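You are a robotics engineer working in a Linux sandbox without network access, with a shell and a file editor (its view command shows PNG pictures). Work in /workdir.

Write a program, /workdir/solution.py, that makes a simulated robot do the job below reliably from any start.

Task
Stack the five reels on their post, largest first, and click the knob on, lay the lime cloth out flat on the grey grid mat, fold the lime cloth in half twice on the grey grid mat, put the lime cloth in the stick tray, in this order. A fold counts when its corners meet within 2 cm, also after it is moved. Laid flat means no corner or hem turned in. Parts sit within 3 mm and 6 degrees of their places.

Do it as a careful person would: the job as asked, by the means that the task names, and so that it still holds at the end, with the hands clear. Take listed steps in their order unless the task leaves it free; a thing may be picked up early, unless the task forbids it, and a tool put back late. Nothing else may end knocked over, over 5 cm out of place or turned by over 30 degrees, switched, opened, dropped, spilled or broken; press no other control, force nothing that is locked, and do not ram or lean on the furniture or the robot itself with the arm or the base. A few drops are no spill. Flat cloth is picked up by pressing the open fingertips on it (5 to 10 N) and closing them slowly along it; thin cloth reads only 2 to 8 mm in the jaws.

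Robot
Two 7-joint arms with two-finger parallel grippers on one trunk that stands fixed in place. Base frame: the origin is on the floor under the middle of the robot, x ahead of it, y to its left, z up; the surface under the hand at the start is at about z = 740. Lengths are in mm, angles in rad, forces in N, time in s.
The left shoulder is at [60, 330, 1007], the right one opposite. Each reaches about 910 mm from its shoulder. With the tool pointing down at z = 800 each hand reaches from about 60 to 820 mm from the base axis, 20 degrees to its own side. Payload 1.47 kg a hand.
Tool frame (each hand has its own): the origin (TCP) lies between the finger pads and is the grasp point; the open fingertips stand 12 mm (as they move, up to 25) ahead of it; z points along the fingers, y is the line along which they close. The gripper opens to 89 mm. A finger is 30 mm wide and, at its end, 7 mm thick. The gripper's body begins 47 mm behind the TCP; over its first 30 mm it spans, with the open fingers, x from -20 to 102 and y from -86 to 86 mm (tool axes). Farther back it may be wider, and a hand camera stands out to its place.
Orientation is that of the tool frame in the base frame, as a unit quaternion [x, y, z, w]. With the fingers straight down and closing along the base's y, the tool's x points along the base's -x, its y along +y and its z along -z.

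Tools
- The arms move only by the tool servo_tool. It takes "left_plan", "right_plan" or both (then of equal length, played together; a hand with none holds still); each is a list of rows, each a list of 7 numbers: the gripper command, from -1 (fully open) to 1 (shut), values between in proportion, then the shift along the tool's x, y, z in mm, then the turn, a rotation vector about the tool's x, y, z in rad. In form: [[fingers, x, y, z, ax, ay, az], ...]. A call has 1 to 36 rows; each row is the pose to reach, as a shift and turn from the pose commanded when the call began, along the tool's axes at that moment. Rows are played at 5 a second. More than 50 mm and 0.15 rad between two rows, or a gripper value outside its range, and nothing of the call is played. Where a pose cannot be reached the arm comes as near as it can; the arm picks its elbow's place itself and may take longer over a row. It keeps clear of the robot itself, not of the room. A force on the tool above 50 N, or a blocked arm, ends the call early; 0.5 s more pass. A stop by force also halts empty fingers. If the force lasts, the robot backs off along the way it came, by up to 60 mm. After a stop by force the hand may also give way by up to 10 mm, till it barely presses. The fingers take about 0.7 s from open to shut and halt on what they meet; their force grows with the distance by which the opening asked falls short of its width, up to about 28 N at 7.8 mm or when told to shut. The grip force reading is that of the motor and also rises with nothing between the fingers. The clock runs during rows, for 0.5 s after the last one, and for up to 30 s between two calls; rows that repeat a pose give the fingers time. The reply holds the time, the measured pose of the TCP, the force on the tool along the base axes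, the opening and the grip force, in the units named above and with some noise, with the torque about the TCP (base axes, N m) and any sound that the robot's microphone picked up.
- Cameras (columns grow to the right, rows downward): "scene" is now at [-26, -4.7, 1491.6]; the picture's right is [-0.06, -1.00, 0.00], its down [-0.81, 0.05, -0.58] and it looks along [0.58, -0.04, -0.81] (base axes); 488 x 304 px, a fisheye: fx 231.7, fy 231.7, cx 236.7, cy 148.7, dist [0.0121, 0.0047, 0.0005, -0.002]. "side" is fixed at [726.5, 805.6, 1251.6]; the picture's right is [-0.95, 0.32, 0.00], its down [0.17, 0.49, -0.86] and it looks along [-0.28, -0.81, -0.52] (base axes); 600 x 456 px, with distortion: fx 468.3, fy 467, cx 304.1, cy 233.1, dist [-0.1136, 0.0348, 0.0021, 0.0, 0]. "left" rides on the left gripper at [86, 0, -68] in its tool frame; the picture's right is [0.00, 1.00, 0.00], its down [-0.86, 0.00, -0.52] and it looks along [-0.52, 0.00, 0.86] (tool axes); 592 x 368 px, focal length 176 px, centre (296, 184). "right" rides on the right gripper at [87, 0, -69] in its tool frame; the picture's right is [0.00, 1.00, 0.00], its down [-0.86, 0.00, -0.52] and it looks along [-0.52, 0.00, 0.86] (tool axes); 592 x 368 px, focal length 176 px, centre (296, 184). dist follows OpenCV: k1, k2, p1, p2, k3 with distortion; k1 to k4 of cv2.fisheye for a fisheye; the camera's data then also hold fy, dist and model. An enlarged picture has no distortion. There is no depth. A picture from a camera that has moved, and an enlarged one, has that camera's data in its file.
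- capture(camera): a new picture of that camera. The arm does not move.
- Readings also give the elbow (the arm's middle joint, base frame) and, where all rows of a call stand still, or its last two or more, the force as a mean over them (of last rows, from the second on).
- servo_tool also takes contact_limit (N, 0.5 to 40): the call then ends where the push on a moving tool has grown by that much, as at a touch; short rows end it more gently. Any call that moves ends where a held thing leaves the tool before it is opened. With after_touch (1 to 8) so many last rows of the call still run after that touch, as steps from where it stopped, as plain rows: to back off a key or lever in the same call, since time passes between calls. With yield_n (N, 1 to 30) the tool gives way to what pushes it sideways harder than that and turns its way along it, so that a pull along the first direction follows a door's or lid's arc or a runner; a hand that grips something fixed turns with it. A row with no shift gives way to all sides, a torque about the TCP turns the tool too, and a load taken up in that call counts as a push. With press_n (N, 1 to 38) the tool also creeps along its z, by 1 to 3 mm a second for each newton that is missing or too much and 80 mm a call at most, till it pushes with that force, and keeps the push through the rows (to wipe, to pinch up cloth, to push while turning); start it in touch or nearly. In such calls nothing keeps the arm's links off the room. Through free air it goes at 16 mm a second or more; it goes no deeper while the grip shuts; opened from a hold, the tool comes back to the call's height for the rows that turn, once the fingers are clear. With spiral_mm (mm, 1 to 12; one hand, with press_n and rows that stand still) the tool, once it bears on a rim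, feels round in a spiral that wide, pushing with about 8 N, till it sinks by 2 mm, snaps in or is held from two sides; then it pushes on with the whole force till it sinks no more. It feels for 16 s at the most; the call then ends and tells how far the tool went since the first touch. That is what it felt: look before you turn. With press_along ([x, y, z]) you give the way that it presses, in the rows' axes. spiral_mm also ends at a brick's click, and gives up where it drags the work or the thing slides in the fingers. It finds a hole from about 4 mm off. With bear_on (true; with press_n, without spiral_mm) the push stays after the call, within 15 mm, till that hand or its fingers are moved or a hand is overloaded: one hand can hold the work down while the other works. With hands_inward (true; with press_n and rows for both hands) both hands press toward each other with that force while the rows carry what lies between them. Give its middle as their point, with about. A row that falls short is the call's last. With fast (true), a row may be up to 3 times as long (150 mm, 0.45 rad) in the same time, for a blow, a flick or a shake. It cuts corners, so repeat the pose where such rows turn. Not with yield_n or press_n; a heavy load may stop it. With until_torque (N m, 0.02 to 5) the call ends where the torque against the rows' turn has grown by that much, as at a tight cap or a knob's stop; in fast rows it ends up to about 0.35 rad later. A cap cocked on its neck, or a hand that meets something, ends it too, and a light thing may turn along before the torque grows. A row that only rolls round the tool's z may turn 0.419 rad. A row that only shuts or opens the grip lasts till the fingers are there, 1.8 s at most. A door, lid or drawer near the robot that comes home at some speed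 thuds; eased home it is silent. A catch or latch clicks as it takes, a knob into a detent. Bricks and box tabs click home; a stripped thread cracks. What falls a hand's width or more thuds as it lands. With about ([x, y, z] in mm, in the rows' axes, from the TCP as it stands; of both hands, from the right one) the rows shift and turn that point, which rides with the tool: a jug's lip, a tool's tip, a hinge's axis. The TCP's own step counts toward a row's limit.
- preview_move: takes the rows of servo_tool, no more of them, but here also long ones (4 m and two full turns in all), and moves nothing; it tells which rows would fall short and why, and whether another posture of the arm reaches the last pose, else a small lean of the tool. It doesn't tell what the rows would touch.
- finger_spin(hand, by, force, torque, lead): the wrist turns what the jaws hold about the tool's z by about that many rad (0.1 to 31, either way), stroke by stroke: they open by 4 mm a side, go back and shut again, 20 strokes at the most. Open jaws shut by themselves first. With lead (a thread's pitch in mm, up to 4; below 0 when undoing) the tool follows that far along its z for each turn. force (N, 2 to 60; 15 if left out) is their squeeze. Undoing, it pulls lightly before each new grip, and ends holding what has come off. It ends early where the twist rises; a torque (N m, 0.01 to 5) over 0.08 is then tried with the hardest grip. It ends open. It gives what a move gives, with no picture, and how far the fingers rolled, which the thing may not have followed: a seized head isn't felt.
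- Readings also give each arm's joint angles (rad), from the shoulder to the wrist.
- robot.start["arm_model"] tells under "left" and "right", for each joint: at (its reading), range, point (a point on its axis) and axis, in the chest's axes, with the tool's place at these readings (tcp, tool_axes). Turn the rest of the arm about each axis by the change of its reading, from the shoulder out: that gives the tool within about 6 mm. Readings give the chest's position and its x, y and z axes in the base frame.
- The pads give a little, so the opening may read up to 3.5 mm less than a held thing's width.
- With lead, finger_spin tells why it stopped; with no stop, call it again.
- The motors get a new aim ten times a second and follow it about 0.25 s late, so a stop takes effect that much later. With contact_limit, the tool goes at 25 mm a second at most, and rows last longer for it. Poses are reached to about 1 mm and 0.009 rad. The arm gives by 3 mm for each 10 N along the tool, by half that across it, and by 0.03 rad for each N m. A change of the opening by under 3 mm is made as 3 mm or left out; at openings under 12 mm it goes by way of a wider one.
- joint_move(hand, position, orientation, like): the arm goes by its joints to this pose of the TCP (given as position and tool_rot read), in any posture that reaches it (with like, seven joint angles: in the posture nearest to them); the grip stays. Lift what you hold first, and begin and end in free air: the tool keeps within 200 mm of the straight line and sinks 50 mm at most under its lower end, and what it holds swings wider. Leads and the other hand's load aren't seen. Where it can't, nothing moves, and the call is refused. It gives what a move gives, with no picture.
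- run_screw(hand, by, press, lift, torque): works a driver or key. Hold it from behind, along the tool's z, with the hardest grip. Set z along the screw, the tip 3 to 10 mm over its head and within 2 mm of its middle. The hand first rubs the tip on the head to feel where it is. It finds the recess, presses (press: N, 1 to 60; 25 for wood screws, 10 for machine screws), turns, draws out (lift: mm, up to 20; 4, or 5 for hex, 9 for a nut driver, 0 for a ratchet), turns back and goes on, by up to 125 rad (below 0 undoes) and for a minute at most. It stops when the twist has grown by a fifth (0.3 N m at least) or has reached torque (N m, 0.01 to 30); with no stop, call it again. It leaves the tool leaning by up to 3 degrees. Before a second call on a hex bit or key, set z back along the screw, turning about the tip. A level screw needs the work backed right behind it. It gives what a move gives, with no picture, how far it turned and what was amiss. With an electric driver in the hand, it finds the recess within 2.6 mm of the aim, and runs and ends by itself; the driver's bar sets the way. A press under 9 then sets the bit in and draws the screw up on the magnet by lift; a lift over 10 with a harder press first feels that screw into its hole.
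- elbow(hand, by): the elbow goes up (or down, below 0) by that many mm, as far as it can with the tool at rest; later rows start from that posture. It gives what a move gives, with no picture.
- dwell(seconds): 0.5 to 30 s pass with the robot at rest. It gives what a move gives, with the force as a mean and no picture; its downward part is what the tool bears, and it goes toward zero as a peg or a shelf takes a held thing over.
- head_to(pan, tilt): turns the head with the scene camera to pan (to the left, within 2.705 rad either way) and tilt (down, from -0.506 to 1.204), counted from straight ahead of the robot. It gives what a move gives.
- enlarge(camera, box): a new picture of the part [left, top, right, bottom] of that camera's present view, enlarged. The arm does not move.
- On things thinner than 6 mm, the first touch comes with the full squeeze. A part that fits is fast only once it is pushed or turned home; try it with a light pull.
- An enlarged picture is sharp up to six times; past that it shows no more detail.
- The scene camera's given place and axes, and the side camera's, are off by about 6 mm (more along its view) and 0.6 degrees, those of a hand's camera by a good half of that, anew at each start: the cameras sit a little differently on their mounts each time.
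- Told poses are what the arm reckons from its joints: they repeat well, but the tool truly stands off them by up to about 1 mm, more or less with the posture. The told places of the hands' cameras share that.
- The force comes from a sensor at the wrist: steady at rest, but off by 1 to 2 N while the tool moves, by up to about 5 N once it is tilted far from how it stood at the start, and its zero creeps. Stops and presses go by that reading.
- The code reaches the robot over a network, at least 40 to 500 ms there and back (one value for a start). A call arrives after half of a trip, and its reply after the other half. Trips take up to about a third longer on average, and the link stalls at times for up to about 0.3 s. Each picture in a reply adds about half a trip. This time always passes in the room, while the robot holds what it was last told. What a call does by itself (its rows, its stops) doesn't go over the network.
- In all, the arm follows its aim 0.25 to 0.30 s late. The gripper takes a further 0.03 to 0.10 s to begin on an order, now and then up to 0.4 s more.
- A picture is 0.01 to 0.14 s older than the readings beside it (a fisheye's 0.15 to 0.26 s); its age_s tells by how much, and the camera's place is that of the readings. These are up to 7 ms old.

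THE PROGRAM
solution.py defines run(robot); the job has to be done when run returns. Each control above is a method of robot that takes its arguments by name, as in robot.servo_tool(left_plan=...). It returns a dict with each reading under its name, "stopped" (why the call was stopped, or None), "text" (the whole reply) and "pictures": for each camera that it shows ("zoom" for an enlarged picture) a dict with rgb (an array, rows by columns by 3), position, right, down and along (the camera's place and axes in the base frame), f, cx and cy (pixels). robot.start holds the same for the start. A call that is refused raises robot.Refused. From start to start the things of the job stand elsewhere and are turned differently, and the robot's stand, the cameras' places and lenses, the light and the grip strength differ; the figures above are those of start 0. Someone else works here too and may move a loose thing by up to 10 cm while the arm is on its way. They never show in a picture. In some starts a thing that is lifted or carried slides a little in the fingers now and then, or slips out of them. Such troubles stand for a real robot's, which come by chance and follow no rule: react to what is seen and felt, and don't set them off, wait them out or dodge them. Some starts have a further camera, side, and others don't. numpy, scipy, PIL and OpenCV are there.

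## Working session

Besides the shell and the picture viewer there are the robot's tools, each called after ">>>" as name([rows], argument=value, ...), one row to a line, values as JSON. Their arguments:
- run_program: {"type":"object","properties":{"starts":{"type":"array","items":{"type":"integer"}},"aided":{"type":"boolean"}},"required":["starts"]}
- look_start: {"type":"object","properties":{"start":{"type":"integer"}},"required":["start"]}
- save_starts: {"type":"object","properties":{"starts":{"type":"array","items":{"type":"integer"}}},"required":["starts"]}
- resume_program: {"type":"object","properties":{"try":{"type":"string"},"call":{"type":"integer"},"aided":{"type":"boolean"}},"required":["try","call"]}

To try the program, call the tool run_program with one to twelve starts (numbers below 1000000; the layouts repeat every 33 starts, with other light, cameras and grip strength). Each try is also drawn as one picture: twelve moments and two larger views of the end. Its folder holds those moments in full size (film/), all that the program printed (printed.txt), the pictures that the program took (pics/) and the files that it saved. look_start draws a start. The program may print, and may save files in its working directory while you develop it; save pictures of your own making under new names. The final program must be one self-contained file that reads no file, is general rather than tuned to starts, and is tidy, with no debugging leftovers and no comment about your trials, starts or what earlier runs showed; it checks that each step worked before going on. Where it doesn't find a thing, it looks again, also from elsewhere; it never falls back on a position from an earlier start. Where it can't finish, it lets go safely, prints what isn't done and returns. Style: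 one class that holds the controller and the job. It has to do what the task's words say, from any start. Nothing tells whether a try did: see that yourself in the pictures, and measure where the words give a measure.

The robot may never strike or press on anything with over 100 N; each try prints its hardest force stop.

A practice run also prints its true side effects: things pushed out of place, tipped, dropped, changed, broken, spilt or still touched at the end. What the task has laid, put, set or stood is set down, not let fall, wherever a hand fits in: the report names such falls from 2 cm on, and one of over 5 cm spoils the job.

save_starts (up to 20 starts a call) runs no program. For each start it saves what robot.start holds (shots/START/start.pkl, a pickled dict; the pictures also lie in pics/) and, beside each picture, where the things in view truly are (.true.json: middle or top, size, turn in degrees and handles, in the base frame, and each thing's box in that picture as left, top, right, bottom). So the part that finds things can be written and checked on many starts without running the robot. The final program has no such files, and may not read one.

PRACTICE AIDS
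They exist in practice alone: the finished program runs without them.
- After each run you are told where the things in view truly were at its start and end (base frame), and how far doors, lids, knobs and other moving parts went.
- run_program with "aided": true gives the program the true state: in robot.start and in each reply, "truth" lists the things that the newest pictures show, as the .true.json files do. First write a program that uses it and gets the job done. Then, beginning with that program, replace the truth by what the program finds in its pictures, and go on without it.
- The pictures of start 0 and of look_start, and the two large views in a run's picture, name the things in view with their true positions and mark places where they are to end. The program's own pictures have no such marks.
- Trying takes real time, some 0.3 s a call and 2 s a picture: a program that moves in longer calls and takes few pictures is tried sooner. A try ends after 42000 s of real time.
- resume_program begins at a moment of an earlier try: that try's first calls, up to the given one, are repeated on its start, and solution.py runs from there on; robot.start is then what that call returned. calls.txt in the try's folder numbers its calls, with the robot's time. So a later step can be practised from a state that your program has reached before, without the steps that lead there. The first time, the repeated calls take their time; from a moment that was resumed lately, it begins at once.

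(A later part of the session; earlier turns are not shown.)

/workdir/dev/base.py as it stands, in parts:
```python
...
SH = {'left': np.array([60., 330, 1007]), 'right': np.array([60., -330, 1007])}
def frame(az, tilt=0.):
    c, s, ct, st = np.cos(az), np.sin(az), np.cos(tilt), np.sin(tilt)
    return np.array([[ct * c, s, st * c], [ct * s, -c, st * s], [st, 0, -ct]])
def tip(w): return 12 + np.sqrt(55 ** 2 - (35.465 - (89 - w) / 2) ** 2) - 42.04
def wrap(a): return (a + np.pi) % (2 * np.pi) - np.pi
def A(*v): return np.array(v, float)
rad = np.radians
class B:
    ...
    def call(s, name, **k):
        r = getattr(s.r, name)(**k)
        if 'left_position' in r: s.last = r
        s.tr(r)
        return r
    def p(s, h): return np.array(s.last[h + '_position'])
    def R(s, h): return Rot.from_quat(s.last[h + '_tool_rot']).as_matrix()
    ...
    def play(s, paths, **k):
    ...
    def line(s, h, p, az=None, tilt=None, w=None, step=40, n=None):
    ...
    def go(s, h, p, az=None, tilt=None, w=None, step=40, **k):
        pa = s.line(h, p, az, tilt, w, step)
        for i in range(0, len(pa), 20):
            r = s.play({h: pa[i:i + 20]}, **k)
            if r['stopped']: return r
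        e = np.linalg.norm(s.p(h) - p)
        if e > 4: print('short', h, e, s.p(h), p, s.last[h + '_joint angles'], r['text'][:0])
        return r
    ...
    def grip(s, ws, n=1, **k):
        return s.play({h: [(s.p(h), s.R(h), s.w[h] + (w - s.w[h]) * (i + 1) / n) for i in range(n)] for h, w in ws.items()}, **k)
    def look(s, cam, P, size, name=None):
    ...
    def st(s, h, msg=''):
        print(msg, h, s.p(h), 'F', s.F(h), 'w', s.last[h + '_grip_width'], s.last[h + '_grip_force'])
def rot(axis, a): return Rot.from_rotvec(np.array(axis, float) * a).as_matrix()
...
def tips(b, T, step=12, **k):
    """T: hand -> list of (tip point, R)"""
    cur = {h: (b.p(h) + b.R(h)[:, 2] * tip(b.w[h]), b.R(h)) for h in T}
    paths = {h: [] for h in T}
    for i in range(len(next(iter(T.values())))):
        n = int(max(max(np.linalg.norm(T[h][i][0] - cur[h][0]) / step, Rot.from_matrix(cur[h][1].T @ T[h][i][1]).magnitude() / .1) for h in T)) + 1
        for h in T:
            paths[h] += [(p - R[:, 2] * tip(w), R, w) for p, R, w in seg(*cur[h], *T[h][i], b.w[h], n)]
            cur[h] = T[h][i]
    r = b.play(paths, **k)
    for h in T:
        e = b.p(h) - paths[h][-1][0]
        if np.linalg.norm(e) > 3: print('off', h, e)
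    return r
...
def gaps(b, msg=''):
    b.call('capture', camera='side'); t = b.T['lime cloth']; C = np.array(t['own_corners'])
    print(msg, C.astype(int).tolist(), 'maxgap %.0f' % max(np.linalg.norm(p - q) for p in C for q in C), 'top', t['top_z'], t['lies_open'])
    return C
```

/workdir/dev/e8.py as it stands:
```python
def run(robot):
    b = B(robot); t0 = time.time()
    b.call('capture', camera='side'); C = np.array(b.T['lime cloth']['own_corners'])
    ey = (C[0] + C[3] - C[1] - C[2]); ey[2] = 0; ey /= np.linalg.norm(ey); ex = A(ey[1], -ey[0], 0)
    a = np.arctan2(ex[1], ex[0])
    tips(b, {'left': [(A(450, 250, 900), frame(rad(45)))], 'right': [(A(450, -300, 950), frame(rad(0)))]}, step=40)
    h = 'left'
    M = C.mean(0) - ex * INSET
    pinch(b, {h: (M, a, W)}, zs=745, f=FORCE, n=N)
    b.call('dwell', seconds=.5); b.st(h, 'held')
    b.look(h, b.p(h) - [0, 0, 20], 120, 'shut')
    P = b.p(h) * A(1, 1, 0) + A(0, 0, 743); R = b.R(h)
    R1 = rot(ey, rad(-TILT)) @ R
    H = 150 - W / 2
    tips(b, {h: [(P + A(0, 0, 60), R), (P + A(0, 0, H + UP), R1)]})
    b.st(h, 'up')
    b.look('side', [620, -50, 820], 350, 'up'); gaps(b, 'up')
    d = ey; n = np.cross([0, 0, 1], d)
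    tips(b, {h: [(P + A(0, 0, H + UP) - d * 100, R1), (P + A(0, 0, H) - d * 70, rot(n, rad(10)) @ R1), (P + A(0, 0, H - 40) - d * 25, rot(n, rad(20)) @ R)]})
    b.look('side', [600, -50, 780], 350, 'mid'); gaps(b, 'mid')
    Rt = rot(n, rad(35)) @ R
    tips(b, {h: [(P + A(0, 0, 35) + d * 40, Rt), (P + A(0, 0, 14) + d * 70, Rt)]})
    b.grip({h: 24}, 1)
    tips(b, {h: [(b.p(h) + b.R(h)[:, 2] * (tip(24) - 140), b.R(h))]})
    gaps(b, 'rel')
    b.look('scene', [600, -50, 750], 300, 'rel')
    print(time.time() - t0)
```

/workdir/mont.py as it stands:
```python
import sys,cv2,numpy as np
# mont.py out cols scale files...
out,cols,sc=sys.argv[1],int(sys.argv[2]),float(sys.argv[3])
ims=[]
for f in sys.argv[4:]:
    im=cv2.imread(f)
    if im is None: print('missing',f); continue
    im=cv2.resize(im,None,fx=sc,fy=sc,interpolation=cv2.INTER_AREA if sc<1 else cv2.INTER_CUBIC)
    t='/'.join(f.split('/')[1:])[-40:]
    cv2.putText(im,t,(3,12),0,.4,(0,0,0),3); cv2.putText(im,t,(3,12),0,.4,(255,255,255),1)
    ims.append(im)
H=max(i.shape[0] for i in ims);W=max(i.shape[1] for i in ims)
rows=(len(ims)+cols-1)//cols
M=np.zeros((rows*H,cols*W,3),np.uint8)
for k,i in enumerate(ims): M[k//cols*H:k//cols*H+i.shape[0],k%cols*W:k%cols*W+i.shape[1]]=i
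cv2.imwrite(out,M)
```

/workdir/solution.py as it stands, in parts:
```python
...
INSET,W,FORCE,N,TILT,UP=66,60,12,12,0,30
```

View /workdir/pics/m.png

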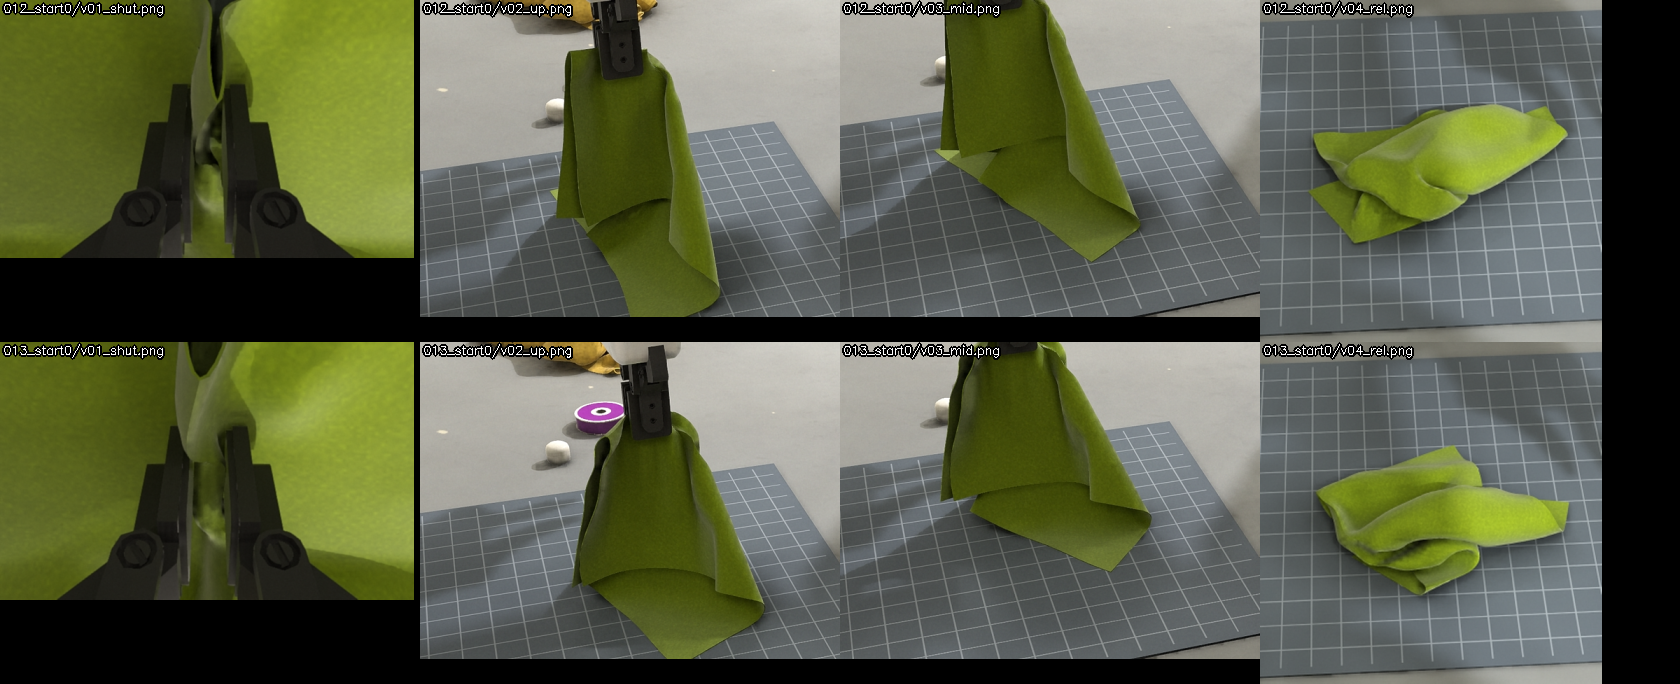

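```bash
cd /workdir
cat > dev/e9.py <<'E'
def run(robot):
    b = B(robot); t0 = time.time()
    b.call('capture', camera='side'); C = np.array(b.T['lime cloth']['own_corners'])
    ey = (C[0] + C[3] - C[1] - C[2]); ey[2] = 0; ey /= np.linalg.norm(ey); ex = A(ey[1], -ey[0], 0)
    a = np.arctan2(ex[1], ex[0])
    tips(b, {'left': [(A(450, 250, 900), frame(rad(45)))], 'right': [(A(450, -300, 950), frame(rad(0)))]}, step=40)
    # ridge along x at the strip's middle, hem side; the right camera looks into the tunnel from the fold's far side
    h = 'left'
    M = C[3] - ex * 65 - ey * 20
    w = 60
    b.go(h, [M[0], M[1], 870], a - np.pi / 2, 0, w)
    b.go(h, [M[0], M[1], 745 + tip(w) + 2])
    b.grip({h: w}, 4, press_n=7)
    V = M + ey * 20 + [0, 0, 12]
    for q in (48, 36, 24, 14, 0):
        b.play({h: [(b.p(h), b.R(h), (b.w[h] + q) / 2 if q else 0), (b.p(h), b.R(h), q)]}, press_n=7); b.st(h, q)
        b.look('side', V, 110, f'w{q}')
    b.call('dwell', seconds=.5); b.st(h, 'held')
    tips(b, {h: [(b.p(h) * A(1, 1, 0) + A(0, 0, 743 + 40), b.R(h))]})
    b.look('side', V + [0, 0, 30], 140, 'up'); gaps(b)
E
cat dev/base.py dev/e9.py > solution.py
```

```text
(no output)
```

>>> resume_program(try="008_start0", call=32, aided=true)

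```text
start 0: the program ran to its end; ended at 91 s after 25 calls; force stops 0; side effects: rc cloth is still touched; picture: runs/014_start0/film.png
truly, at the start (base frame, mm): ribbon post middle [324.0, 98.0, 794.0], turned 93.0 degrees; purple satin reel middle [602.0, -403.0, 748.0], turned -164.0 degrees; orange satin reel middle [531.0, 229.0, 748.0], turned 4.0 degrees; red satin reel middle [585.0, -292.0, 748.0], turned 173.0 degrees; teal satin reel middle [460.0, 216.0, 748.0], turned -11.0 degrees; pink satin reel middle [362.0, -7.0, 748.0], turned -25.0 degrees; post knob middle [659.0, -323.0, 750.0], turned 85.0 degrees; lime cloth middle [669.0, -48.0, 742.0], its own corners [[505.0, 102.0, 743.0], [520.0, -200.0, 743.0], [823.0, -191.0, 743.0], [808.0, 111.0, 745.0]], 100% lying open; grey grid mat top [635.0, -55.0, 742.0], turned 90.0 degrees; stick tray top [735.0, 290.0, 744.0], turned -85.0 degrees; stick tray middle [735.0, 290.0, 752.0], turned -85.0 degrees
truly, at the end (base frame, mm): ribbon post middle [324.0, 98.0, 794.0], turned 93.0 degrees; purple satin reel middle [602.0, -403.0, 748.0], turned -164.0 degrees; orange satin reel middle [531.0, 229.0, 748.0], turned 4.0 degrees; red satin reel middle [585.0, -292.0, 748.0], turned 173.0 degrees; teal satin reel middle [460.0, 216.0, 748.0], turned -11.0 degrees; pink satin reel middle [362.0, -7.0, 748.0], turned -25.0 degrees; post knob middle [659.0, -323.0, 750.0], turned 85.0 degrees; lime cloth middle [597.0, -40.0, 749.0], its own corners [[641.0, 119.0, 743.0], [680.0, -179.0, 743.0], [683.0, -176.0, 744.0], [608.0, 112.0, 746.0]], 48% lying open; grey grid mat top [635.0, -55.0, 742.0], turned 90.0 degrees; stick tray top [735.0, 290.0, 744.0], turned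 -85.0 degrees; stick tray middle [735.0, 290.0, 752.0], turned -85.0 degrees; yellow painting t-shirt middle [590.0, -669.0, 765.0], its own corners (two of the hem, then the upper outer ends) [[580.0, -692.0, 741.0], [574.0, -669.0, 793.0], [540.0, -753.0, 741.0], [550.0, -573.0, 741.0]], the middle of its top edge [717.0, -730.0, 747.0], 21% lying open
48 left [592.5  82.7 767.8] F [-0.4  0.   7.9] w 47.2 1.9
36 left [592.3  83.  769.3] F [-0.5 -0.4  7.7] w 34.6 1.7
24 left [592.2  83.  769.9] F [-0.2 -0.5  6.2] w 23.1 1.8
14 left [592.5  83.  769.9] F [-0.3  0.3  6.2] w 13.6 2.3
0 left [592.7  82.9 769.8] F [-0.6  0.5  7.9] w 10.5 26.6
held left [592.7  82.9 769.8] F [-0.6  0.6  7.9] w 10.5 26.1
off left [-1.4  1.8 -4.5]
 [[641, 119, 743], [680, -179, 743], [683, -176, 744], [608, 112, 746]] maxgap 301 top 790.0 0.48
```

```bash
cd /workdir; python3 mont.py pics/m.png 3 0.8 $(for R in $(ls -d runs/* | tail -1); do ls $R/v*.png; done)
```

```text
(no output)
```

View /workdir/pics/m.png

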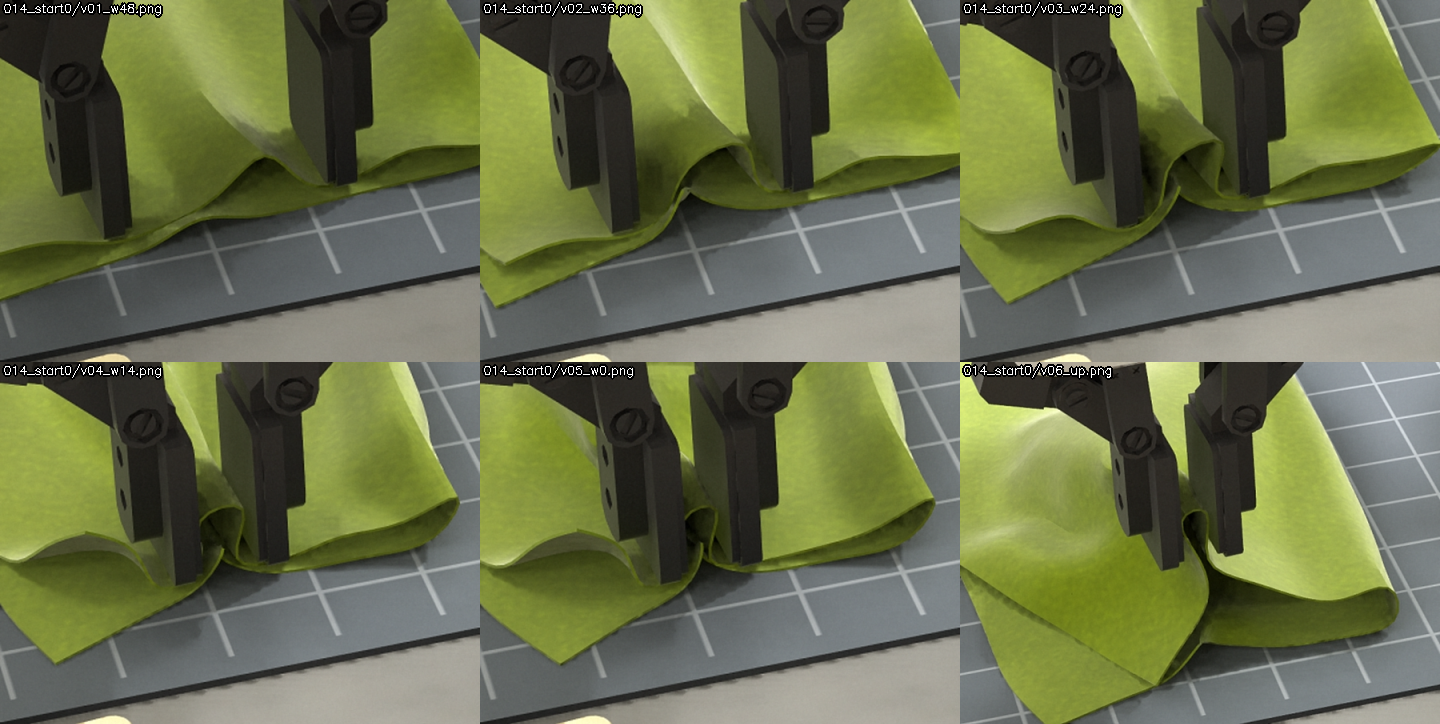

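```bash
cd /workdir
python3 - <<'E'
s=open('/workdir/dev/e8.py').read()
s=s.replace("""[(P + A(0, 0, H + UP) - d * 100, R1), (P + A(0, 0, H) - d * 70, rot(n, rad(10)) @ R1), (P + A(0, 0, H - 40) - d * 25, rot(n, rad(20)) @ R)]""","""[(P + A(0, 0, H + UP) - d * 70, rot(n, rad(20)) @ R1), (P + A(0, 0, H) - d * 50, rot(n, rad(25)) @ R1), (P + A(0, 0, H - 40) - d * 10, rot(n, rad(35)) @ R)]""")
s=s.replace("Rt = rot(n, rad(35)) @ R","Rt = rot(n, rad(50)) @ R").replace("(P + A(0, 0, 35) + d * 40, Rt), (P + A(0, 0, 14) + d * 70, Rt)","(P + A(0, 0, 35) + d * 35, Rt), (P + A(0, 0, 20) + d * 65, Rt)").replace("b.grip({h: 24}, 1)","b.grip({h: 20}, 1)")
open('/workdir/dev/e8.py','w').write(s)
E
(cat dev/base.py dev/e8.py; echo "INSET,W,FORCE,N,TILT,UP=42,85,7,8,0,40") > solution.py
```

```text
(no output)
```

>>> resume_program(try="008_start0", call=32, aided=true)

```text
start 0: the program ran to its end; ended at 100 s after 23 calls; force stops 0; side effects: none; picture: runs/015_start0/film.png
truly, at the start (base frame, mm): ribbon post middle [324.0, 98.0, 794.0], turned 93.0 degrees; purple satin reel middle [602.0, -403.0, 748.0], turned -164.0 degrees; orange satin reel middle [531.0, 229.0, 748.0], turned 4.0 degrees; red satin reel middle [585.0, -292.0, 748.0], turned 173.0 degrees; teal satin reel middle [460.0, 216.0, 748.0], turned -11.0 degrees; pink satin reel middle [362.0, -7.0, 748.0], turned -25.0 degrees; post knob middle [659.0, -323.0, 750.0], turned 85.0 degrees; lime cloth middle [669.0, -48.0, 742.0], its own corners [[505.0, 102.0, 743.0], [520.0, -200.0, 743.0], [823.0, -191.0, 743.0], [808.0, 111.0, 745.0]], 100% lying open; grey grid mat top [635.0, -55.0, 742.0], turned 90.0 degrees; stick tray top [735.0, 290.0, 744.0], turned -85.0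 degrees; stick tray middle [735.0, 290.0, 752.0], turned -85.0 degrees
truly, at the end (base frame, mm): ribbon post middle [324.0, 98.0, 794.0], turned 93.0 degrees; purple satin reel middle [602.0, -403.0, 748.0], turned -164.0 degrees; orange satin reel middle [531.0, 229.0, 748.0], turned 4.0 degrees; red satin reel middle [585.0, -292.0, 748.0], turned 173.0 degrees; teal satin reel middle [460.0, 216.0, 748.0], turned -11.0 degrees; pink satin reel middle [362.0, -7.0, 748.0], turned -25.0 degrees; post knob middle [659.0, -323.0, 750.0], turned 85.0 degrees; lime cloth middle [606.0, -24.0, 753.0], its own corners [[687.0, -88.0, 743.0], [679.0, -88.0, 744.0], [686.0, -84.0, 744.0], [646.0, -54.0, 743.0]], 25% lying open; grey grid mat top [635.0, -55.0, 742.0], turned 90.0 degrees; stick tray top [735.0, 290.0, 744.0], turned -85.0 degrees; stick tray middle [735.0, 290.0, 752.0], turned -85.0 degrees; shipping label middle [702.0, 575.0, 815.0], turned -90.0 degrees; yellow painting t-shirt middle [590.0, -669.0, 765.0], its own corners (two of the hem, then the upper outer ends) [[580.0, -692.0, 741.0], [574.0, -669.0, 793.0], [540.0, -753.0, 741.0], [550.0, -573.0, 741.0]], the middle of its top edge [717.0, -730.0, 747.0], 21% lying open
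press left [625.8 -42.5 757.1] F [-1.2  0.8  6.7] w 85.8 2.8
shut left [626.8 -42.1 768.5] F [-0.1  1.2  7. ] w 10.8 25.0
held left [626.8 -42.1 768.5] F [0.1 1.3 7. ] w 10.8 25.3
off left [-1.8 -0.  -5.8]
up left [624.9 -42.2 908.9] F [ 0.1  0.  -0.3] w 9.1 27.2
up [[683, -34, 760], [676, -56, 767], [677, -63, 770], [671, -34, 783]] maxgap 32 top 909.0 0.11
mid [[686, -115, 743], [670, -119, 742], [682, -141, 743], [643, -71, 743]] maxgap 80 top 839.0 0.19
rel [[687, -88, 743], [679, -88, 744], [686, -84, 744], [646, -54, 743]] maxgap 53 top 778.0 0.25
99.92731499671936
```

```bash
cd /workdir; (cat dev/base.py dev/e8.py; echo "INSET,W,FORCE,N,TILT,UP=62,88,7,8,0,30") > solution.py
```

```text
(no output)
```

>>> resume_program(try="008_start0", call=32, aided=true)

```text
start 0: the program ran to its end; ended at 98 s after 23 calls; force stops 0; side effects: none; picture: runs/016_start0/film.png
truly, at the start (base frame, mm): ribbon post middle [324.0, 98.0, 794.0], turned 93.0 degrees; purple satin reel middle [602.0, -403.0, 748.0], turned -164.0 degrees; orange satin reel middle [531.0, 229.0, 748.0], turned 4.0 degrees; red satin reel middle [585.0, -292.0, 748.0], turned 173.0 degrees; teal satin reel middle [460.0, 216.0, 748.0], turned -11.0 degrees; pink satin reel middle [362.0, -7.0, 748.0], turned -25.0 degrees; post knob middle [659.0, -323.0, 750.0], turned 85.0 degrees; lime cloth middle [669.0, -48.0, 742.0], its own corners [[505.0, 102.0, 743.0], [520.0, -200.0, 743.0], [823.0, -191.0, 743.0], [808.0, 111.0, 745.0]], 100% lying open; grey grid mat top [635.0, -55.0, 742.0], turned 90.0 degrees; stick tray top [735.0, 290.0, 744.0], turned -85.0 degrees; stick tray middle [735.0, 290.0, 752.0], turned -85.0 degrees
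truly, at the end (base frame, mm): ribbon post middle [324.0, 98.0, 794.0], turned 93.0 degrees; purple satin reel middle [602.0, -403.0, 748.0], turned -164.0 degrees; orange satin reel middle [531.0, 229.0, 748.0], turned 4.0 degrees; red satin reel middle [585.0, -292.0, 748.0], turned 173.0 degrees; teal satin reel middle [460.0, 216.0, 748.0], turned -11.0 degrees; pink satin reel middle [362.0, -7.0, 748.0], turned -25.0 degrees; post knob middle [659.0, -323.0, 750.0], turned 85.0 degrees; lime cloth middle [597.0, -41.0, 757.0], its own corners [[573.0, 29.0, 743.0], [624.0, -158.0, 743.0], [687.0, -77.0, 743.0], [638.0, -35.0, 744.0]], 28% lying open; grey grid mat top [635.0, -55.0, 742.0], turned 90.0 degrees; stick tray top [735.0, 290.0, 744.0], turned -85.0 degrees; stick tray middle [735.0, 290.0, 752.0], turned -85.0 degrees; shipping label middle [702.0, 575.0, 815.0], turned -90.0 degrees; yellow painting t-shirt middle [590.0, -669.0, 765.0], its own corners (two of the hem, then the upper outer ends) [[580.0, -692.0, 741.0], [574.0, -669.0, 793.0], [540.0, -753.0, 741.0], [550.0, -573.0, 741.0]], the middle of its top edge [717.0, -730.0, 747.0], 21% lying open
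press left [605.1 -44.5 755.8] F [-1.3  0.9  6.5] w 88.9 3.0
shut left [606.  -44.7 768.4] F [0.6 0.2 7.5] w 10.5 27.4
held left [606.  -44.7 768.4] F [0.6 0.3 7.6] w 10.5 27.7
off left [-1.4  0.7 -5.5]
up left [604.5 -44.  897.7] F [ 0.   0.2 -0.5] w 10.1 27.8
up [[634, 70, 743], [646, -142, 743], [677, -36, 761], [651, -8, 759]] maxgap 212 top 906.0 0.24
mid [[585, 19, 743], [649, -158, 743], [671, -92, 743], [644, -57, 751]] maxgap 188 top 835.0 0.24
rel [[573, 29, 743], [624, -158, 743], [687, -77, 743], [638, -35, 744]] maxgap 194 top 786.0 0.28
82.55874752998352
```

```bash
cd /workdir; python3 mont.py pics/m.png 4 0.7 $(for R in $(ls -d runs/* | tail -2); do ls $R/v*.png; done)
```

```text
(no output)
```

View /workdir/pics/m.png

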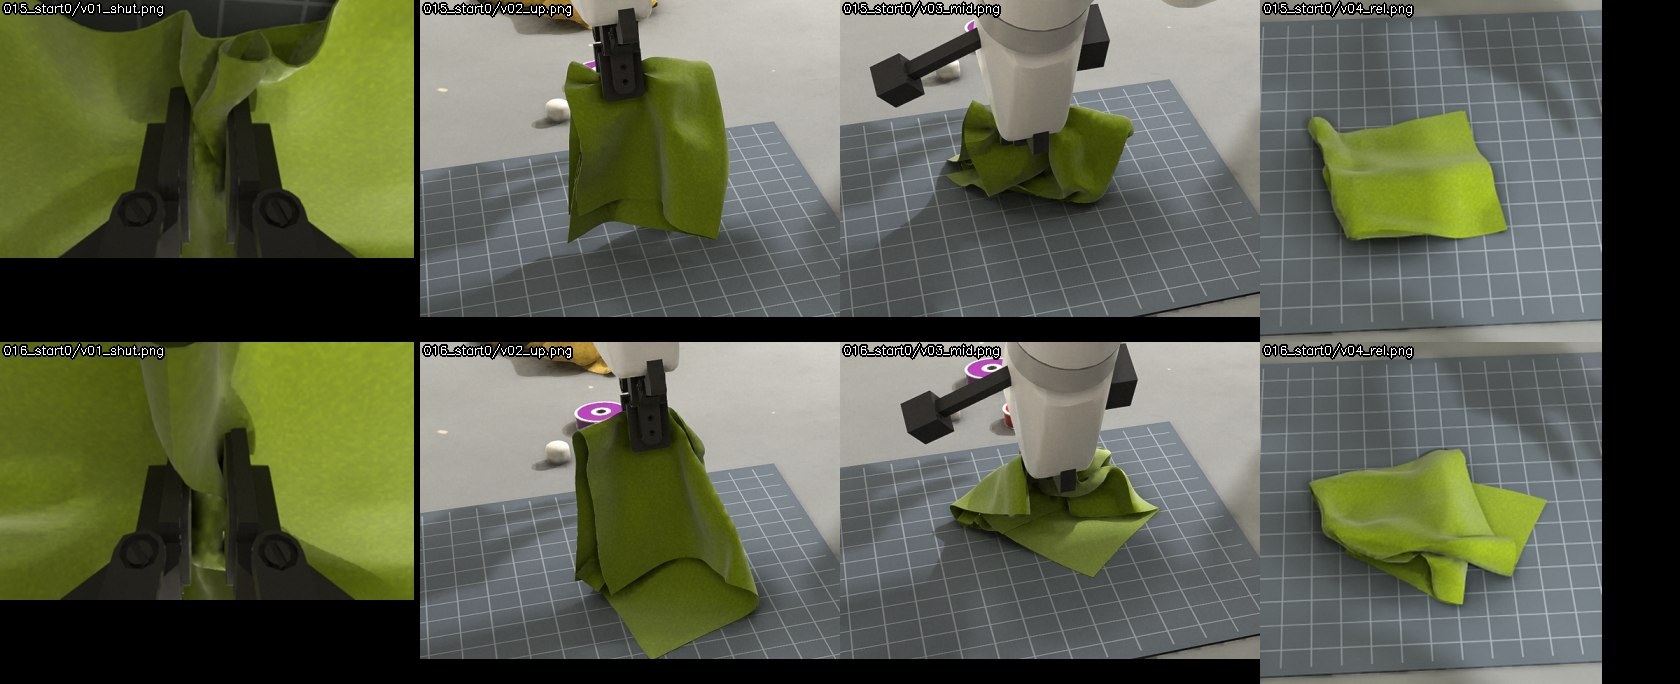

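```bash
cd /workdir
cat > dev/e10.py <<'E'
def run(robot):
    b = B(robot); t0 = time.time()
    tips(b, {'left': [(A(450, 250, 900), frame(rad(45)))], 'right': [(A(450, -300, 950), frame(rad(0)))]}, step=40)
    h = 'left'
    def rows(ws, **k):
        b.play({h: [(b.p(h), b.R(h), q) for q in ws]}, **k)
        return b.last[h + '_grip_width']
    for k, (inset, W, n, f) in enumerate(TR):
        b.call('capture', camera='side'); C = np.array(b.T['lime cloth']['own_corners'])
        ey = (C[0] + C[3] - C[1] - C[2]); ey[2] = 0; ey /= np.linalg.norm(ey); ex = A(ey[1], -ey[0], 0)
        a = np.arctan2(ex[1], ex[0]); M = C.mean(0) - ex * inset
        b.go(h, [M[0], M[1], 810], a, 0, W)
        b.go(h, [M[0], M[1], 745 + tip(W) + 1])
        rows([W] * 3, press_n=f)
        out = [rows((list(np.linspace(W, 14, n + 1)[1:]) if n else []) + [0, 0, 0], press_n=f)]
        b.call('dwell', seconds=.5); out.append(b.last[h + '_grip_width'])
        if out[-1] > 5:
            out.append(rows([20, 0, 0, 0], press_n=f))
        if out[-1] > 5:
            out.append(rows([28, 0, 0, 0], press_n=f))
        rows(list(np.linspace(14, W + 6, 4)), press_n=f)
        b.go(h, b.p(h) + [0, 0, 40])
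        print(k, (inset, W, n, f), out, C[:, :2].astype(int).tolist(), b.T['lime cloth']['top_z'], int(time.time() - t0))
        if k % 4 == 3: b.look('side', [600, -50, 750], 300, 'after')
TR = [(66, 36, 0, 7), (40, 36, 4, 7), (24, 36, 0, 7), (66, 40, 4, 7), (40, 42, 0, 7), (24, 42, 4, 7), (66, 32, 3, 7), (40, 32, 0, 7), (66, 48, 0, 7), (40, 48, 0, 4), (66, 36, 4, 4), (24, 48, 0, 7)]
E
sed -i "s/        if e > 4: print('short'.*/        if e > 8: print('short', h, e)/; s/if np.linalg.norm(e) > 3: print('off'/if np.linalg.norm(e) > 8: print('off'/" dev/base.py
cat dev/base.py dev/e10.py > solution.py
```

```text
(no output)
```

>>> resume_program(try="008_start0", call=32, aided=true)

```text
start 0: the program ran to its end; ended at 209 s after 103 calls; force stops 0; side effects: none; picture: runs/017_start0/film.png
truly, at the start (base frame, mm): ribbon post middle [324.0, 98.0, 794.0], turned 93.0 degrees; purple satin reel middle [602.0, -403.0, 748.0], turned -164.0 degrees; orange satin reel middle [531.0, 229.0, 748.0], turned 4.0 degrees; red satin reel middle [585.0, -292.0, 748.0], turned 173.0 degrees; teal satin reel middle [460.0, 216.0, 748.0], turned -11.0 degrees; pink satin reel middle [362.0, -7.0, 748.0], turned -25.0 degrees; post knob middle [659.0, -323.0, 750.0], turned 85.0 degrees; lime cloth middle [669.0, -48.0, 742.0], its own corners [[505.0, 102.0, 743.0], [520.0, -200.0, 743.0], [823.0, -191.0, 743.0], [808.0, 111.0, 745.0]], 100% lying open; grey grid mat top [635.0, -55.0, 742.0], turned 90.0 degrees; stick tray top [735.0, 290.0, 744.0], turned -85.0 degrees; stick tray middle [735.0, 290.0, 752.0], turned -85.0 degrees
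truly, at the end (base frame, mm): ribbon post middle [324.0, 98.0, 794.0], turned 93.0 degrees; purple satin reel middle [602.0, -403.0, 748.0], turned -164.0 degrees; orange satin reel middle [531.0, 229.0, 748.0], turned 4.0 degrees; red satin reel middle [585.0, -292.0, 748.0], turned 173.0 degrees; teal satin reel middle [460.0, 216.0, 748.0], turned -11.0 degrees; pink satin reel middle [362.0, -7.0, 748.0], turned -25.0 degrees; post knob middle [659.0, -323.0, 750.0], turned 85.0 degrees; lime cloth middle [597.0, -51.0, 745.0], its own corners [[648.0, 113.0, 743.0], [682.0, -188.0, 743.0], [704.0, -161.0, 743.0], [657.0, 66.0, 746.0]], 51% lying open; grey grid mat top [635.0, -55.0, 742.0], turned 90.0 degrees; stick tray top [735.0, 290.0, 744.0], turned -85.0 degrees; stick tray middle [735.0, 290.0, 752.0], turned -85.0 degrees; yellow painting t-shirt middle [590.0, -669.0, 765.0], its own corners (two of the hem, then the upper outer ends) [[580.0, -692.0, 741.0], [574.0, -669.0, 793.0], [540.0, -753.0, 741.0], [550.0, -573.0, 741.0]], the middle of its top edge [717.0, -730.0, 747.0], 21% lying open
0 (66, 36, 0, 7) [2.1, 2.1] [[659, 114], [677, -189], [678, -192], [655, 109]] 770.0 35
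short left 28.13454995728671
short left 38.49409997717899
1 (40, 36, 4, 7) [0.0, 0.0] [[649, 114], [681, -187], [703, -161], [646, 101]] 766.0 52
short left 40.59518824969939
short left 49.41134383088298
2 (24, 36, 0, 7) [0.0, 0.0] [[649, 114], [681, -187], [703, -161], [646, 101]] 766.0 62
short left 9.172825945607096
3 (66, 40, 4, 7) [2.1, 2.1] [[649, 114], [681, -187], [703, -161], [646, 101]] 766.0 90
short left 29.518516589013124
short left 40.71375647538931
4 (40, 42, 0, 7) [0.0, 0.0] [[650, 113], [681, -187], [703, -159], [655, 91]] 767.0 103
short left 42.607847534754264
short left 50.69121537552587
short left 11.474319151914921
5 (24, 42, 4, 7) [0.0, 0.0] [[650, 113], [682, -188], [703, -159], [655, 91]] 769.0 116
short left 11.289912135170635
short left 20.499119546695
short left 30.267804677577725
6 (66, 32, 3, 7) [0.0, 0.0] [[649, 112], [682, -188], [704, -160], [654, 90]] 770.0 139
short left 38.66060909090476
short left 22.355516383202623
7 (40, 32, 0, 7) [1.8, 1.8] [[650, 112], [682, -188], [704, -160], [654, 91]] 777.0 163
short left 20.280336799196046
short left 35.37465261110672
8 (66, 48, 0, 7) [0.0, 0.0] [[649, 111], [682, -188], [705, -161], [661, 55]] 777.0 184
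short left 25.63653521782038
short left 39.73385340508532
9 (40, 48, 0, 4) [0.0, 0.0] [[648, 113], [682, -188], [705, -161], [659, 63]] 776.0 195
short left 18.285596012758784
short left 43.52756918922843
short left 9.855962662266927
10 (66, 36, 4, 4) [0.0, 0.0] [[648, 113], [682, -188], [705, -161], [659, 63]] 776.0 205
short left 35.92630969229437
short left 55.12238748738881
11 (24, 48, 0, 7) [0.0, 0.0] [[648, 113], [682, -188], [705, -161], [659, 63]] 776.0 216
```

```bash
cd /workdir; sed -n 1,24p runs/017_start0/calls.txt | tr '\n' ';'; ls runs/017_start0/film | head -20; python3 mont.py pics/m.png 3 0.6 $(ls runs/017_start0/film/*.png | sed -n '2,7p') runs/017_start0/v*.png
```

```text
1 4.7 s servo_tool;2 8.9 s servo_tool;3 11.2 s servo_tool;4 16.0 s servo_tool;5 20.3 s servo_tool;6 22.5 s servo_tool;7 24.1 s servo_tool;8 36.4 s servo_tool;9 36.7 s capture;10 37.1 s enlarge;11 37.7 s capture;12 38.2 s enlarge;13 38.8 s capture;14 42.3 s servo_tool;15 42.6 s enlarge;16 43.2 s capture;17 47.2 s servo_tool;18 47.5 s enlarge;19 48.1 s capture;20 51.0 s servo_tool;21 51.2 s enlarge;22 51.8 s capture;23 52.3 s capture;24 52.8 s enlarge;00_59s.png
01_70s.png
02_81s.png
03_92s.png
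04_104s.png
05_116s.png
06_123s.png
07_138s.png
08_155s.png
09_172s.png
10_193s.png
11_209s.png
```

View /workdir/pics/m.png

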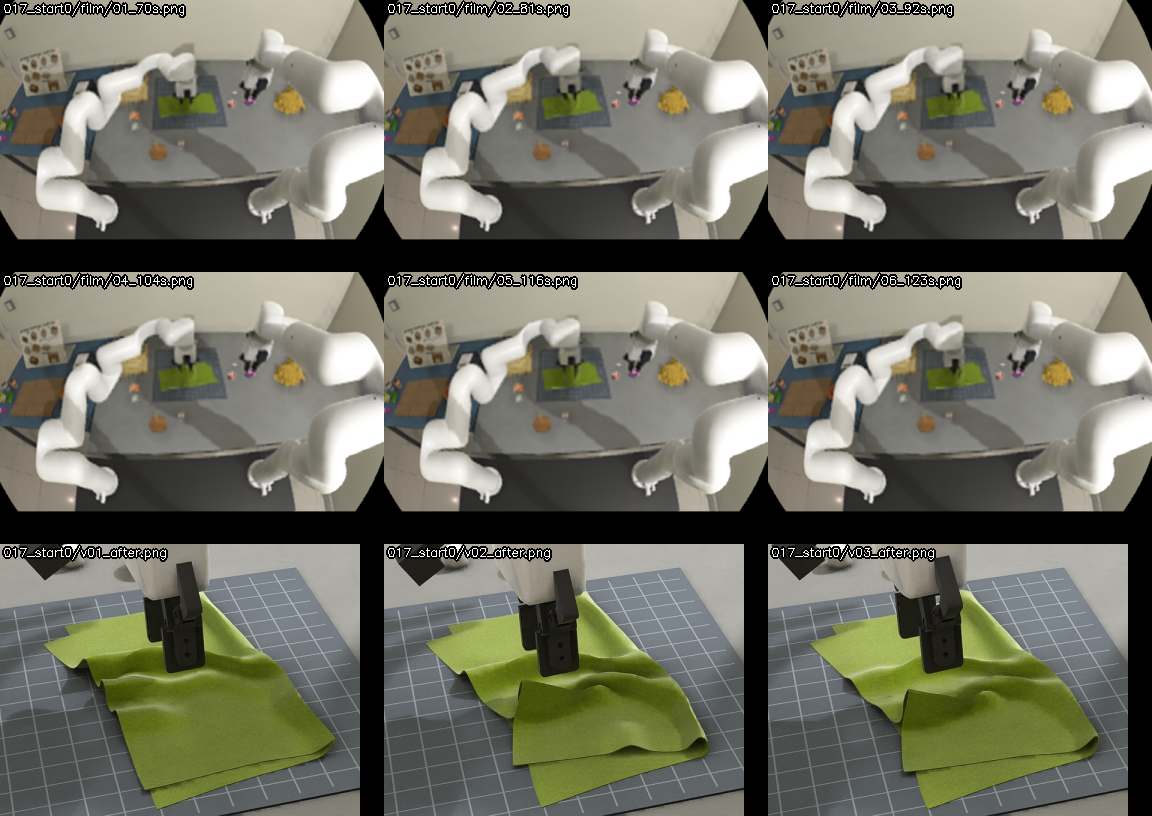

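```bash
cd /workdir; cat > dev/e11.py <<'E'
def run(robot):
    b = B(robot); h = 'left'
    def show(r): print([l for l in r['text'].split('\n') if not l.startswith(('right', 'chest', 'head', 'left_elbow', 'left_torque', 'clock'))])
    show(robot.start)
    b.call('capture', camera='side'); C = np.array(b.T['lime cloth']['own_corners'])
    ey = (C[0] + C[3] - C[1] - C[2]); ey[2] = 0; ey /= np.linalg.norm(ey); ex = A(ey[1], -ey[0], 0)
    a = np.arctan2(ex[1], ex[0]); M = C.mean(0) - ex * 40; print(M, a)
    show(b.go(h, [M[0], M[1], 810], a, 0, 36))
    show(b.go(h, [M[0], M[1], 770]))
E
cat dev/base.py dev/e11.py > solution.py
```

```text
(no output)
```

>>> resume_program(try="017_start0", call=41, aided=true)

```text
start 0: the program ran to its end; ended at 82 s after 3 calls; force stops 0; side effects: none; picture: runs/018_start0/film.png
truly, at the start (base frame, mm): ribbon post middle [324.0, 98.0, 794.0], turned 93.0 degrees; purple satin reel middle [602.0, -403.0, 748.0], turned -164.0 degrees; orange satin reel middle [531.0, 229.0, 748.0], turned 4.0 degrees; red satin reel middle [585.0, -292.0, 748.0], turned 173.0 degrees; teal satin reel middle [460.0, 216.0, 748.0], turned -11.0 degrees; pink satin reel middle [362.0, -7.0, 748.0], turned -25.0 degrees; post knob middle [659.0, -323.0, 750.0], turned 85.0 degrees; lime cloth middle [669.0, -48.0, 742.0], its own corners [[505.0, 102.0, 743.0], [520.0, -200.0, 743.0], [823.0, -191.0, 743.0], [808.0, 111.0, 745.0]], 100% lying open; grey grid mat top [635.0, -55.0, 742.0], turned 90.0 degrees; stick tray top [735.0, 290.0, 744.0], turned -85.0 degrees; stick tray middle [735.0, 290.0, 752.0], turned -85.0 degrees
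truly, at the end (base frame, mm): ribbon post middle [324.0, 98.0, 794.0], turned 93.0 degrees; purple satin reel middle [602.0, -403.0, 748.0], turned -164.0 degrees; orange satin reel middle [531.0, 229.0, 748.0], turned 4.0 degrees; red satin reel middle [585.0, -292.0, 748.0], turned 173.0 degrees; teal satin reel middle [460.0, 216.0, 748.0], turned -11.0 degrees; pink satin reel middle [362.0, -7.0, 748.0], turned -25.0 degrees; post knob middle [659.0, -323.0, 750.0], turned 85.0 degrees; lime cloth middle [597.0, -48.0, 744.0], its own corners [[649.0, 114.0, 743.0], [681.0, -187.0, 743.0], [703.0, -161.0, 743.0], [646.0, 101.0, 746.0]], 51% lying open; grey grid mat top [635.0, -55.0, 742.0], turned 90.0 degrees; stick tray top [735.0, 290.0, 744.0], turned -85.0 degrees; stick tray middle [735.0, 290.0, 752.0], turned -85.0 degrees; yellow painting t-shirt middle [590.0, -669.0, 765.0], its own corners (two of the hem, then the upper outer ends) [[580.0, -692.0, 741.0], [574.0, -669.0, 793.0], [540.0, -753.0, 741.0], [550.0, -573.0, 741.0]], the middle of its top edge [717.0, -730.0, 747.0], 21% lying open
['left_position: [601.2, -43.8, 802.8]', 'left_tool_rot: [1.0, 0.031, 0.003, -0.001]', 'left_ft_force: [0.0, 0.4, 0.1]', 'left_grip_width: 41.6', 'left_grip_force: 0.1', 'left_joint angles: [3.056, -1.408, -1.672, 1.23, -1.388, 1.529, 1.194]', "left joints allow a turn about the tool's z of: [4.189, -1.745]"]
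[630.2 -39.5 743.8] 0.15678429215693476
short left 28.0384517634392
['left_position: [603.3, -43.9, 803.6]', 'left_tool_rot: [0.999, 0.035, 0.003, 0.0]', 'left_ft_force: [0.4, 0.2, -0.2]', 'left_grip_width: 35.7', 'left_grip_force: 0.1', 'left_joint angles: [3.056, -1.471, -1.585, 1.218, -1.478, 1.59, 1.204]', 'left hand out of reach, approached as far as the arm can: row 1 (row 1: joint 1 at its end (1 is at the shoulder); short by 28.0 mm and 0.087 rad)', "left joints allow a turn about the tool's z of: [4.189, -1.745]"]
short left 38.528859828491846
['left_position: [606.3, -41.8, 800.1]', 'left_tool_rot: [0.999, 0.04, 0.003, -0.001]', 'left_ft_force: [0.1, 0.0, 0.1]', 'left_grip_width: 35.7', 'left_grip_force: 0.1', 'left_joint angles: [3.058, -1.475, -1.59, 1.21, -1.48, 1.587, 1.204]', 'left hand out of reach, approached as far as the arm can: row 1 (row 1: joint 1 at its end (1 is at the shoulder); short by 17.0 mm and 0.0 rad)', "left joints allow a turn about the tool's z of: [4.189, -1.745]"]
```

```bash
cd /workdir
cat >> dev/base.py <<'E'
def fk(m, q):
    R = np.eye(3); t = np.zeros(3); ax = []; pt = []
    for a, p, d in zip(m['axis'], m['point'], np.array(q) - m['at']):
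        a = np.array(a) / np.linalg.norm(a); p = np.array(p)
        ax.append(R @ a); pt.append(R @ p + t)
        Q = cv2.Rodrigues(a * d)[0]
        t = R @ (p - Q @ p) + t; R = R @ Q
    return R @ m['tcp'] + t + [0, 0, 1007], R @ np.array(m['tool_axes']).T, np.array(ax), np.array(pt) + [0, 0, 1007]
def ik(m, h, p, R):
    sg = 1 if h == 'right' else -1
    w = p - 247 * R[:, 2] - SH[h]; az = np.arctan2(w[1], w[0])
    q = np.array([sg * az, .4, 0, 1.8, 0, .9, sg * wrap(np.arctan2(R[0, 1], -R[1, 1]) - az) * -1])
    lo, hi = np.array(m['range']).T
    for i in range(80):
        pc, Rc, ax, pt = fk(m, q)
        e = np.r_[(p - pc) / 300, Rot.from_matrix(R @ Rc.T).as_rotvec()]
        J = np.vstack([np.cross(ax, pc - pt).T / 300, ax.T]); J[:, 2] = 0
        dq = J.T @ np.linalg.solve(J @ J.T + 1e-3 * np.eye(6), e)
        q = np.clip(q + dq * min(1, .4 / max(np.abs(dq).max(), 1e-9)), lo, hi); q[3] = max(q[3], .45)
        if np.linalg.norm(e) < 1e-3: return q
    return None
def jm(b, h, p, R):
    m = b.__dict__.setdefault('model', None) or pickle.load(open('/workdir/shots/0/start.pkl', 'rb'))['arm_model']; b.model = m
    q = ik(m[h], h, np.array(p, float), R); t0 = time.time(); c0 = b.last['clock']
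    r = b.call('joint_move', hand=h, position=[float(v) for v in p], orientation=[float(v) for v in Rot.from_matrix(R).as_quat()], like=[float(v) for v in q])
    if getattr(b, 'verbose', 0): print('jm', h, np.round(q, 2).tolist(), r[h + '_joint angles'], b.p(h) - p, r['stopped'], '%.1f %.1f' % (time.time() - t0, r['clock'] - c0))
E
cat > dev/t.py <<'E'
M=pickle.load(open('/workdir/shots/0/start.pkl','rb'))['arm_model']
np.set_printoptions(precision=3)
print(fk(M['left'],[0.6, 0.476, -0.122, 2.005, 0.094, 0.663, 1.984])[:2])
print(fk(M['right'],[1.014, 0.548, -0.735, 2.089, 0.572, 0.705, -0.098])[:2])
for h in SH:
  print(fk(M[h],np.zeros(7)))
  for p,az,t in [((528,84,775),90,0),((540,-181,773),0,0),((400,0,900),-90,20),((800,-100,800),0,35)]:
    print(h,p,ik(M[h],h,np.array(p,float),frame(rad(az),rad(t))))
E
cat dev/base.py dev/t.py > /tmp/t.py; python3 /tmp/t.py
```

```text
(array([528.197,  84.28 , 775.208]), array([[ 0.004,  1.   ,  0.001],
       [ 1.   , -0.004, -0.003],
       [-0.003,  0.001, -1.   ]]))
(array([ 540.439, -180.955,  773.212]), array([[ 1.   ,  0.001,  0.005],
       [ 0.001, -1.   ,  0.003],
       [ 0.005, -0.003, -1.   ]]))
(array([ -40.89 ,  329.889, 1889.251]), array([[-1., -0.,  0.],
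       [ 0., -1., -0.],
       [ 0., -0.,  1.]]), array([[ 0.,  0., -1.],
       [ 0.,  1.,  0.],
       [-0., -0., -1.],
       [-0.,  1.,  0.],
       [ 0.,  0., -1.],
       [ 0.,  1.,  0.],
       [-0.,  0., -1.]]), array([[  60.   ,  330.   , 1007.   ],
       [  60.   ,  330.   , 1007.   ],
       [  60.02 ,  330.009, 1299.987],
       [ 112.574,  329.969, 1300.009],
       [  35.12 ,  329.989, 1642.397],
       [  35.12 ,  329.989, 1642.397],
       [ -40.906,  329.945, 1739.451]]))
left (528, 84, 775) [0.484 0.474 0.    2.003 0.    0.664 2.055]
left (540, -181, 773) [0.817 1.079 0.    0.943 0.    1.12  0.817]
left (400, 0, 900) [ 0.69  -0.024  0.     2.349  0.457  0.64  -1.227]
left (800, -100, 800) None
(array([ -40.867, -329.863, 1889.26 ]), array([[-1., -0.,  0.],
       [ 0., -1.,  0.],
       [ 0.,  0.,  1.]]), array([[ 0.,  0.,  1.],
       [-0.,  1.,  0.],
       [ 0.,  0.,  1.],
       [ 0.,  1., -0.],
       [ 0.,  0.,  1.],
       [ 0.,  1., -0.],
       [ 0.,  0.,  1.]]), array([[  60.   , -330.   , 1007.   ],
       [  60.   , -330.   , 1007.   ],
       [  59.949, -329.983, 1300.021],
       [ 112.519, -329.958, 1299.982],
       [  35.05 , -329.978, 1642.462],
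       [  35.05 , -329.978, 1642.462],
       [ -40.929, -329.874, 1739.46 ]]))
right (528, 84, 775) [ 0.724  0.751  0.     1.528  0.     0.863 -0.847]
right (540, -181, 773) [0.301 0.412 0.    2.113 0.    0.616 0.301]
right (400, 0, 900) [ 0.874  0.287  0.     1.855 -0.231  1.28   2.543]
right (800, -100, 800) [ 0.307  0.958  0.     1.311 -0.561  0.332  0.791]
```

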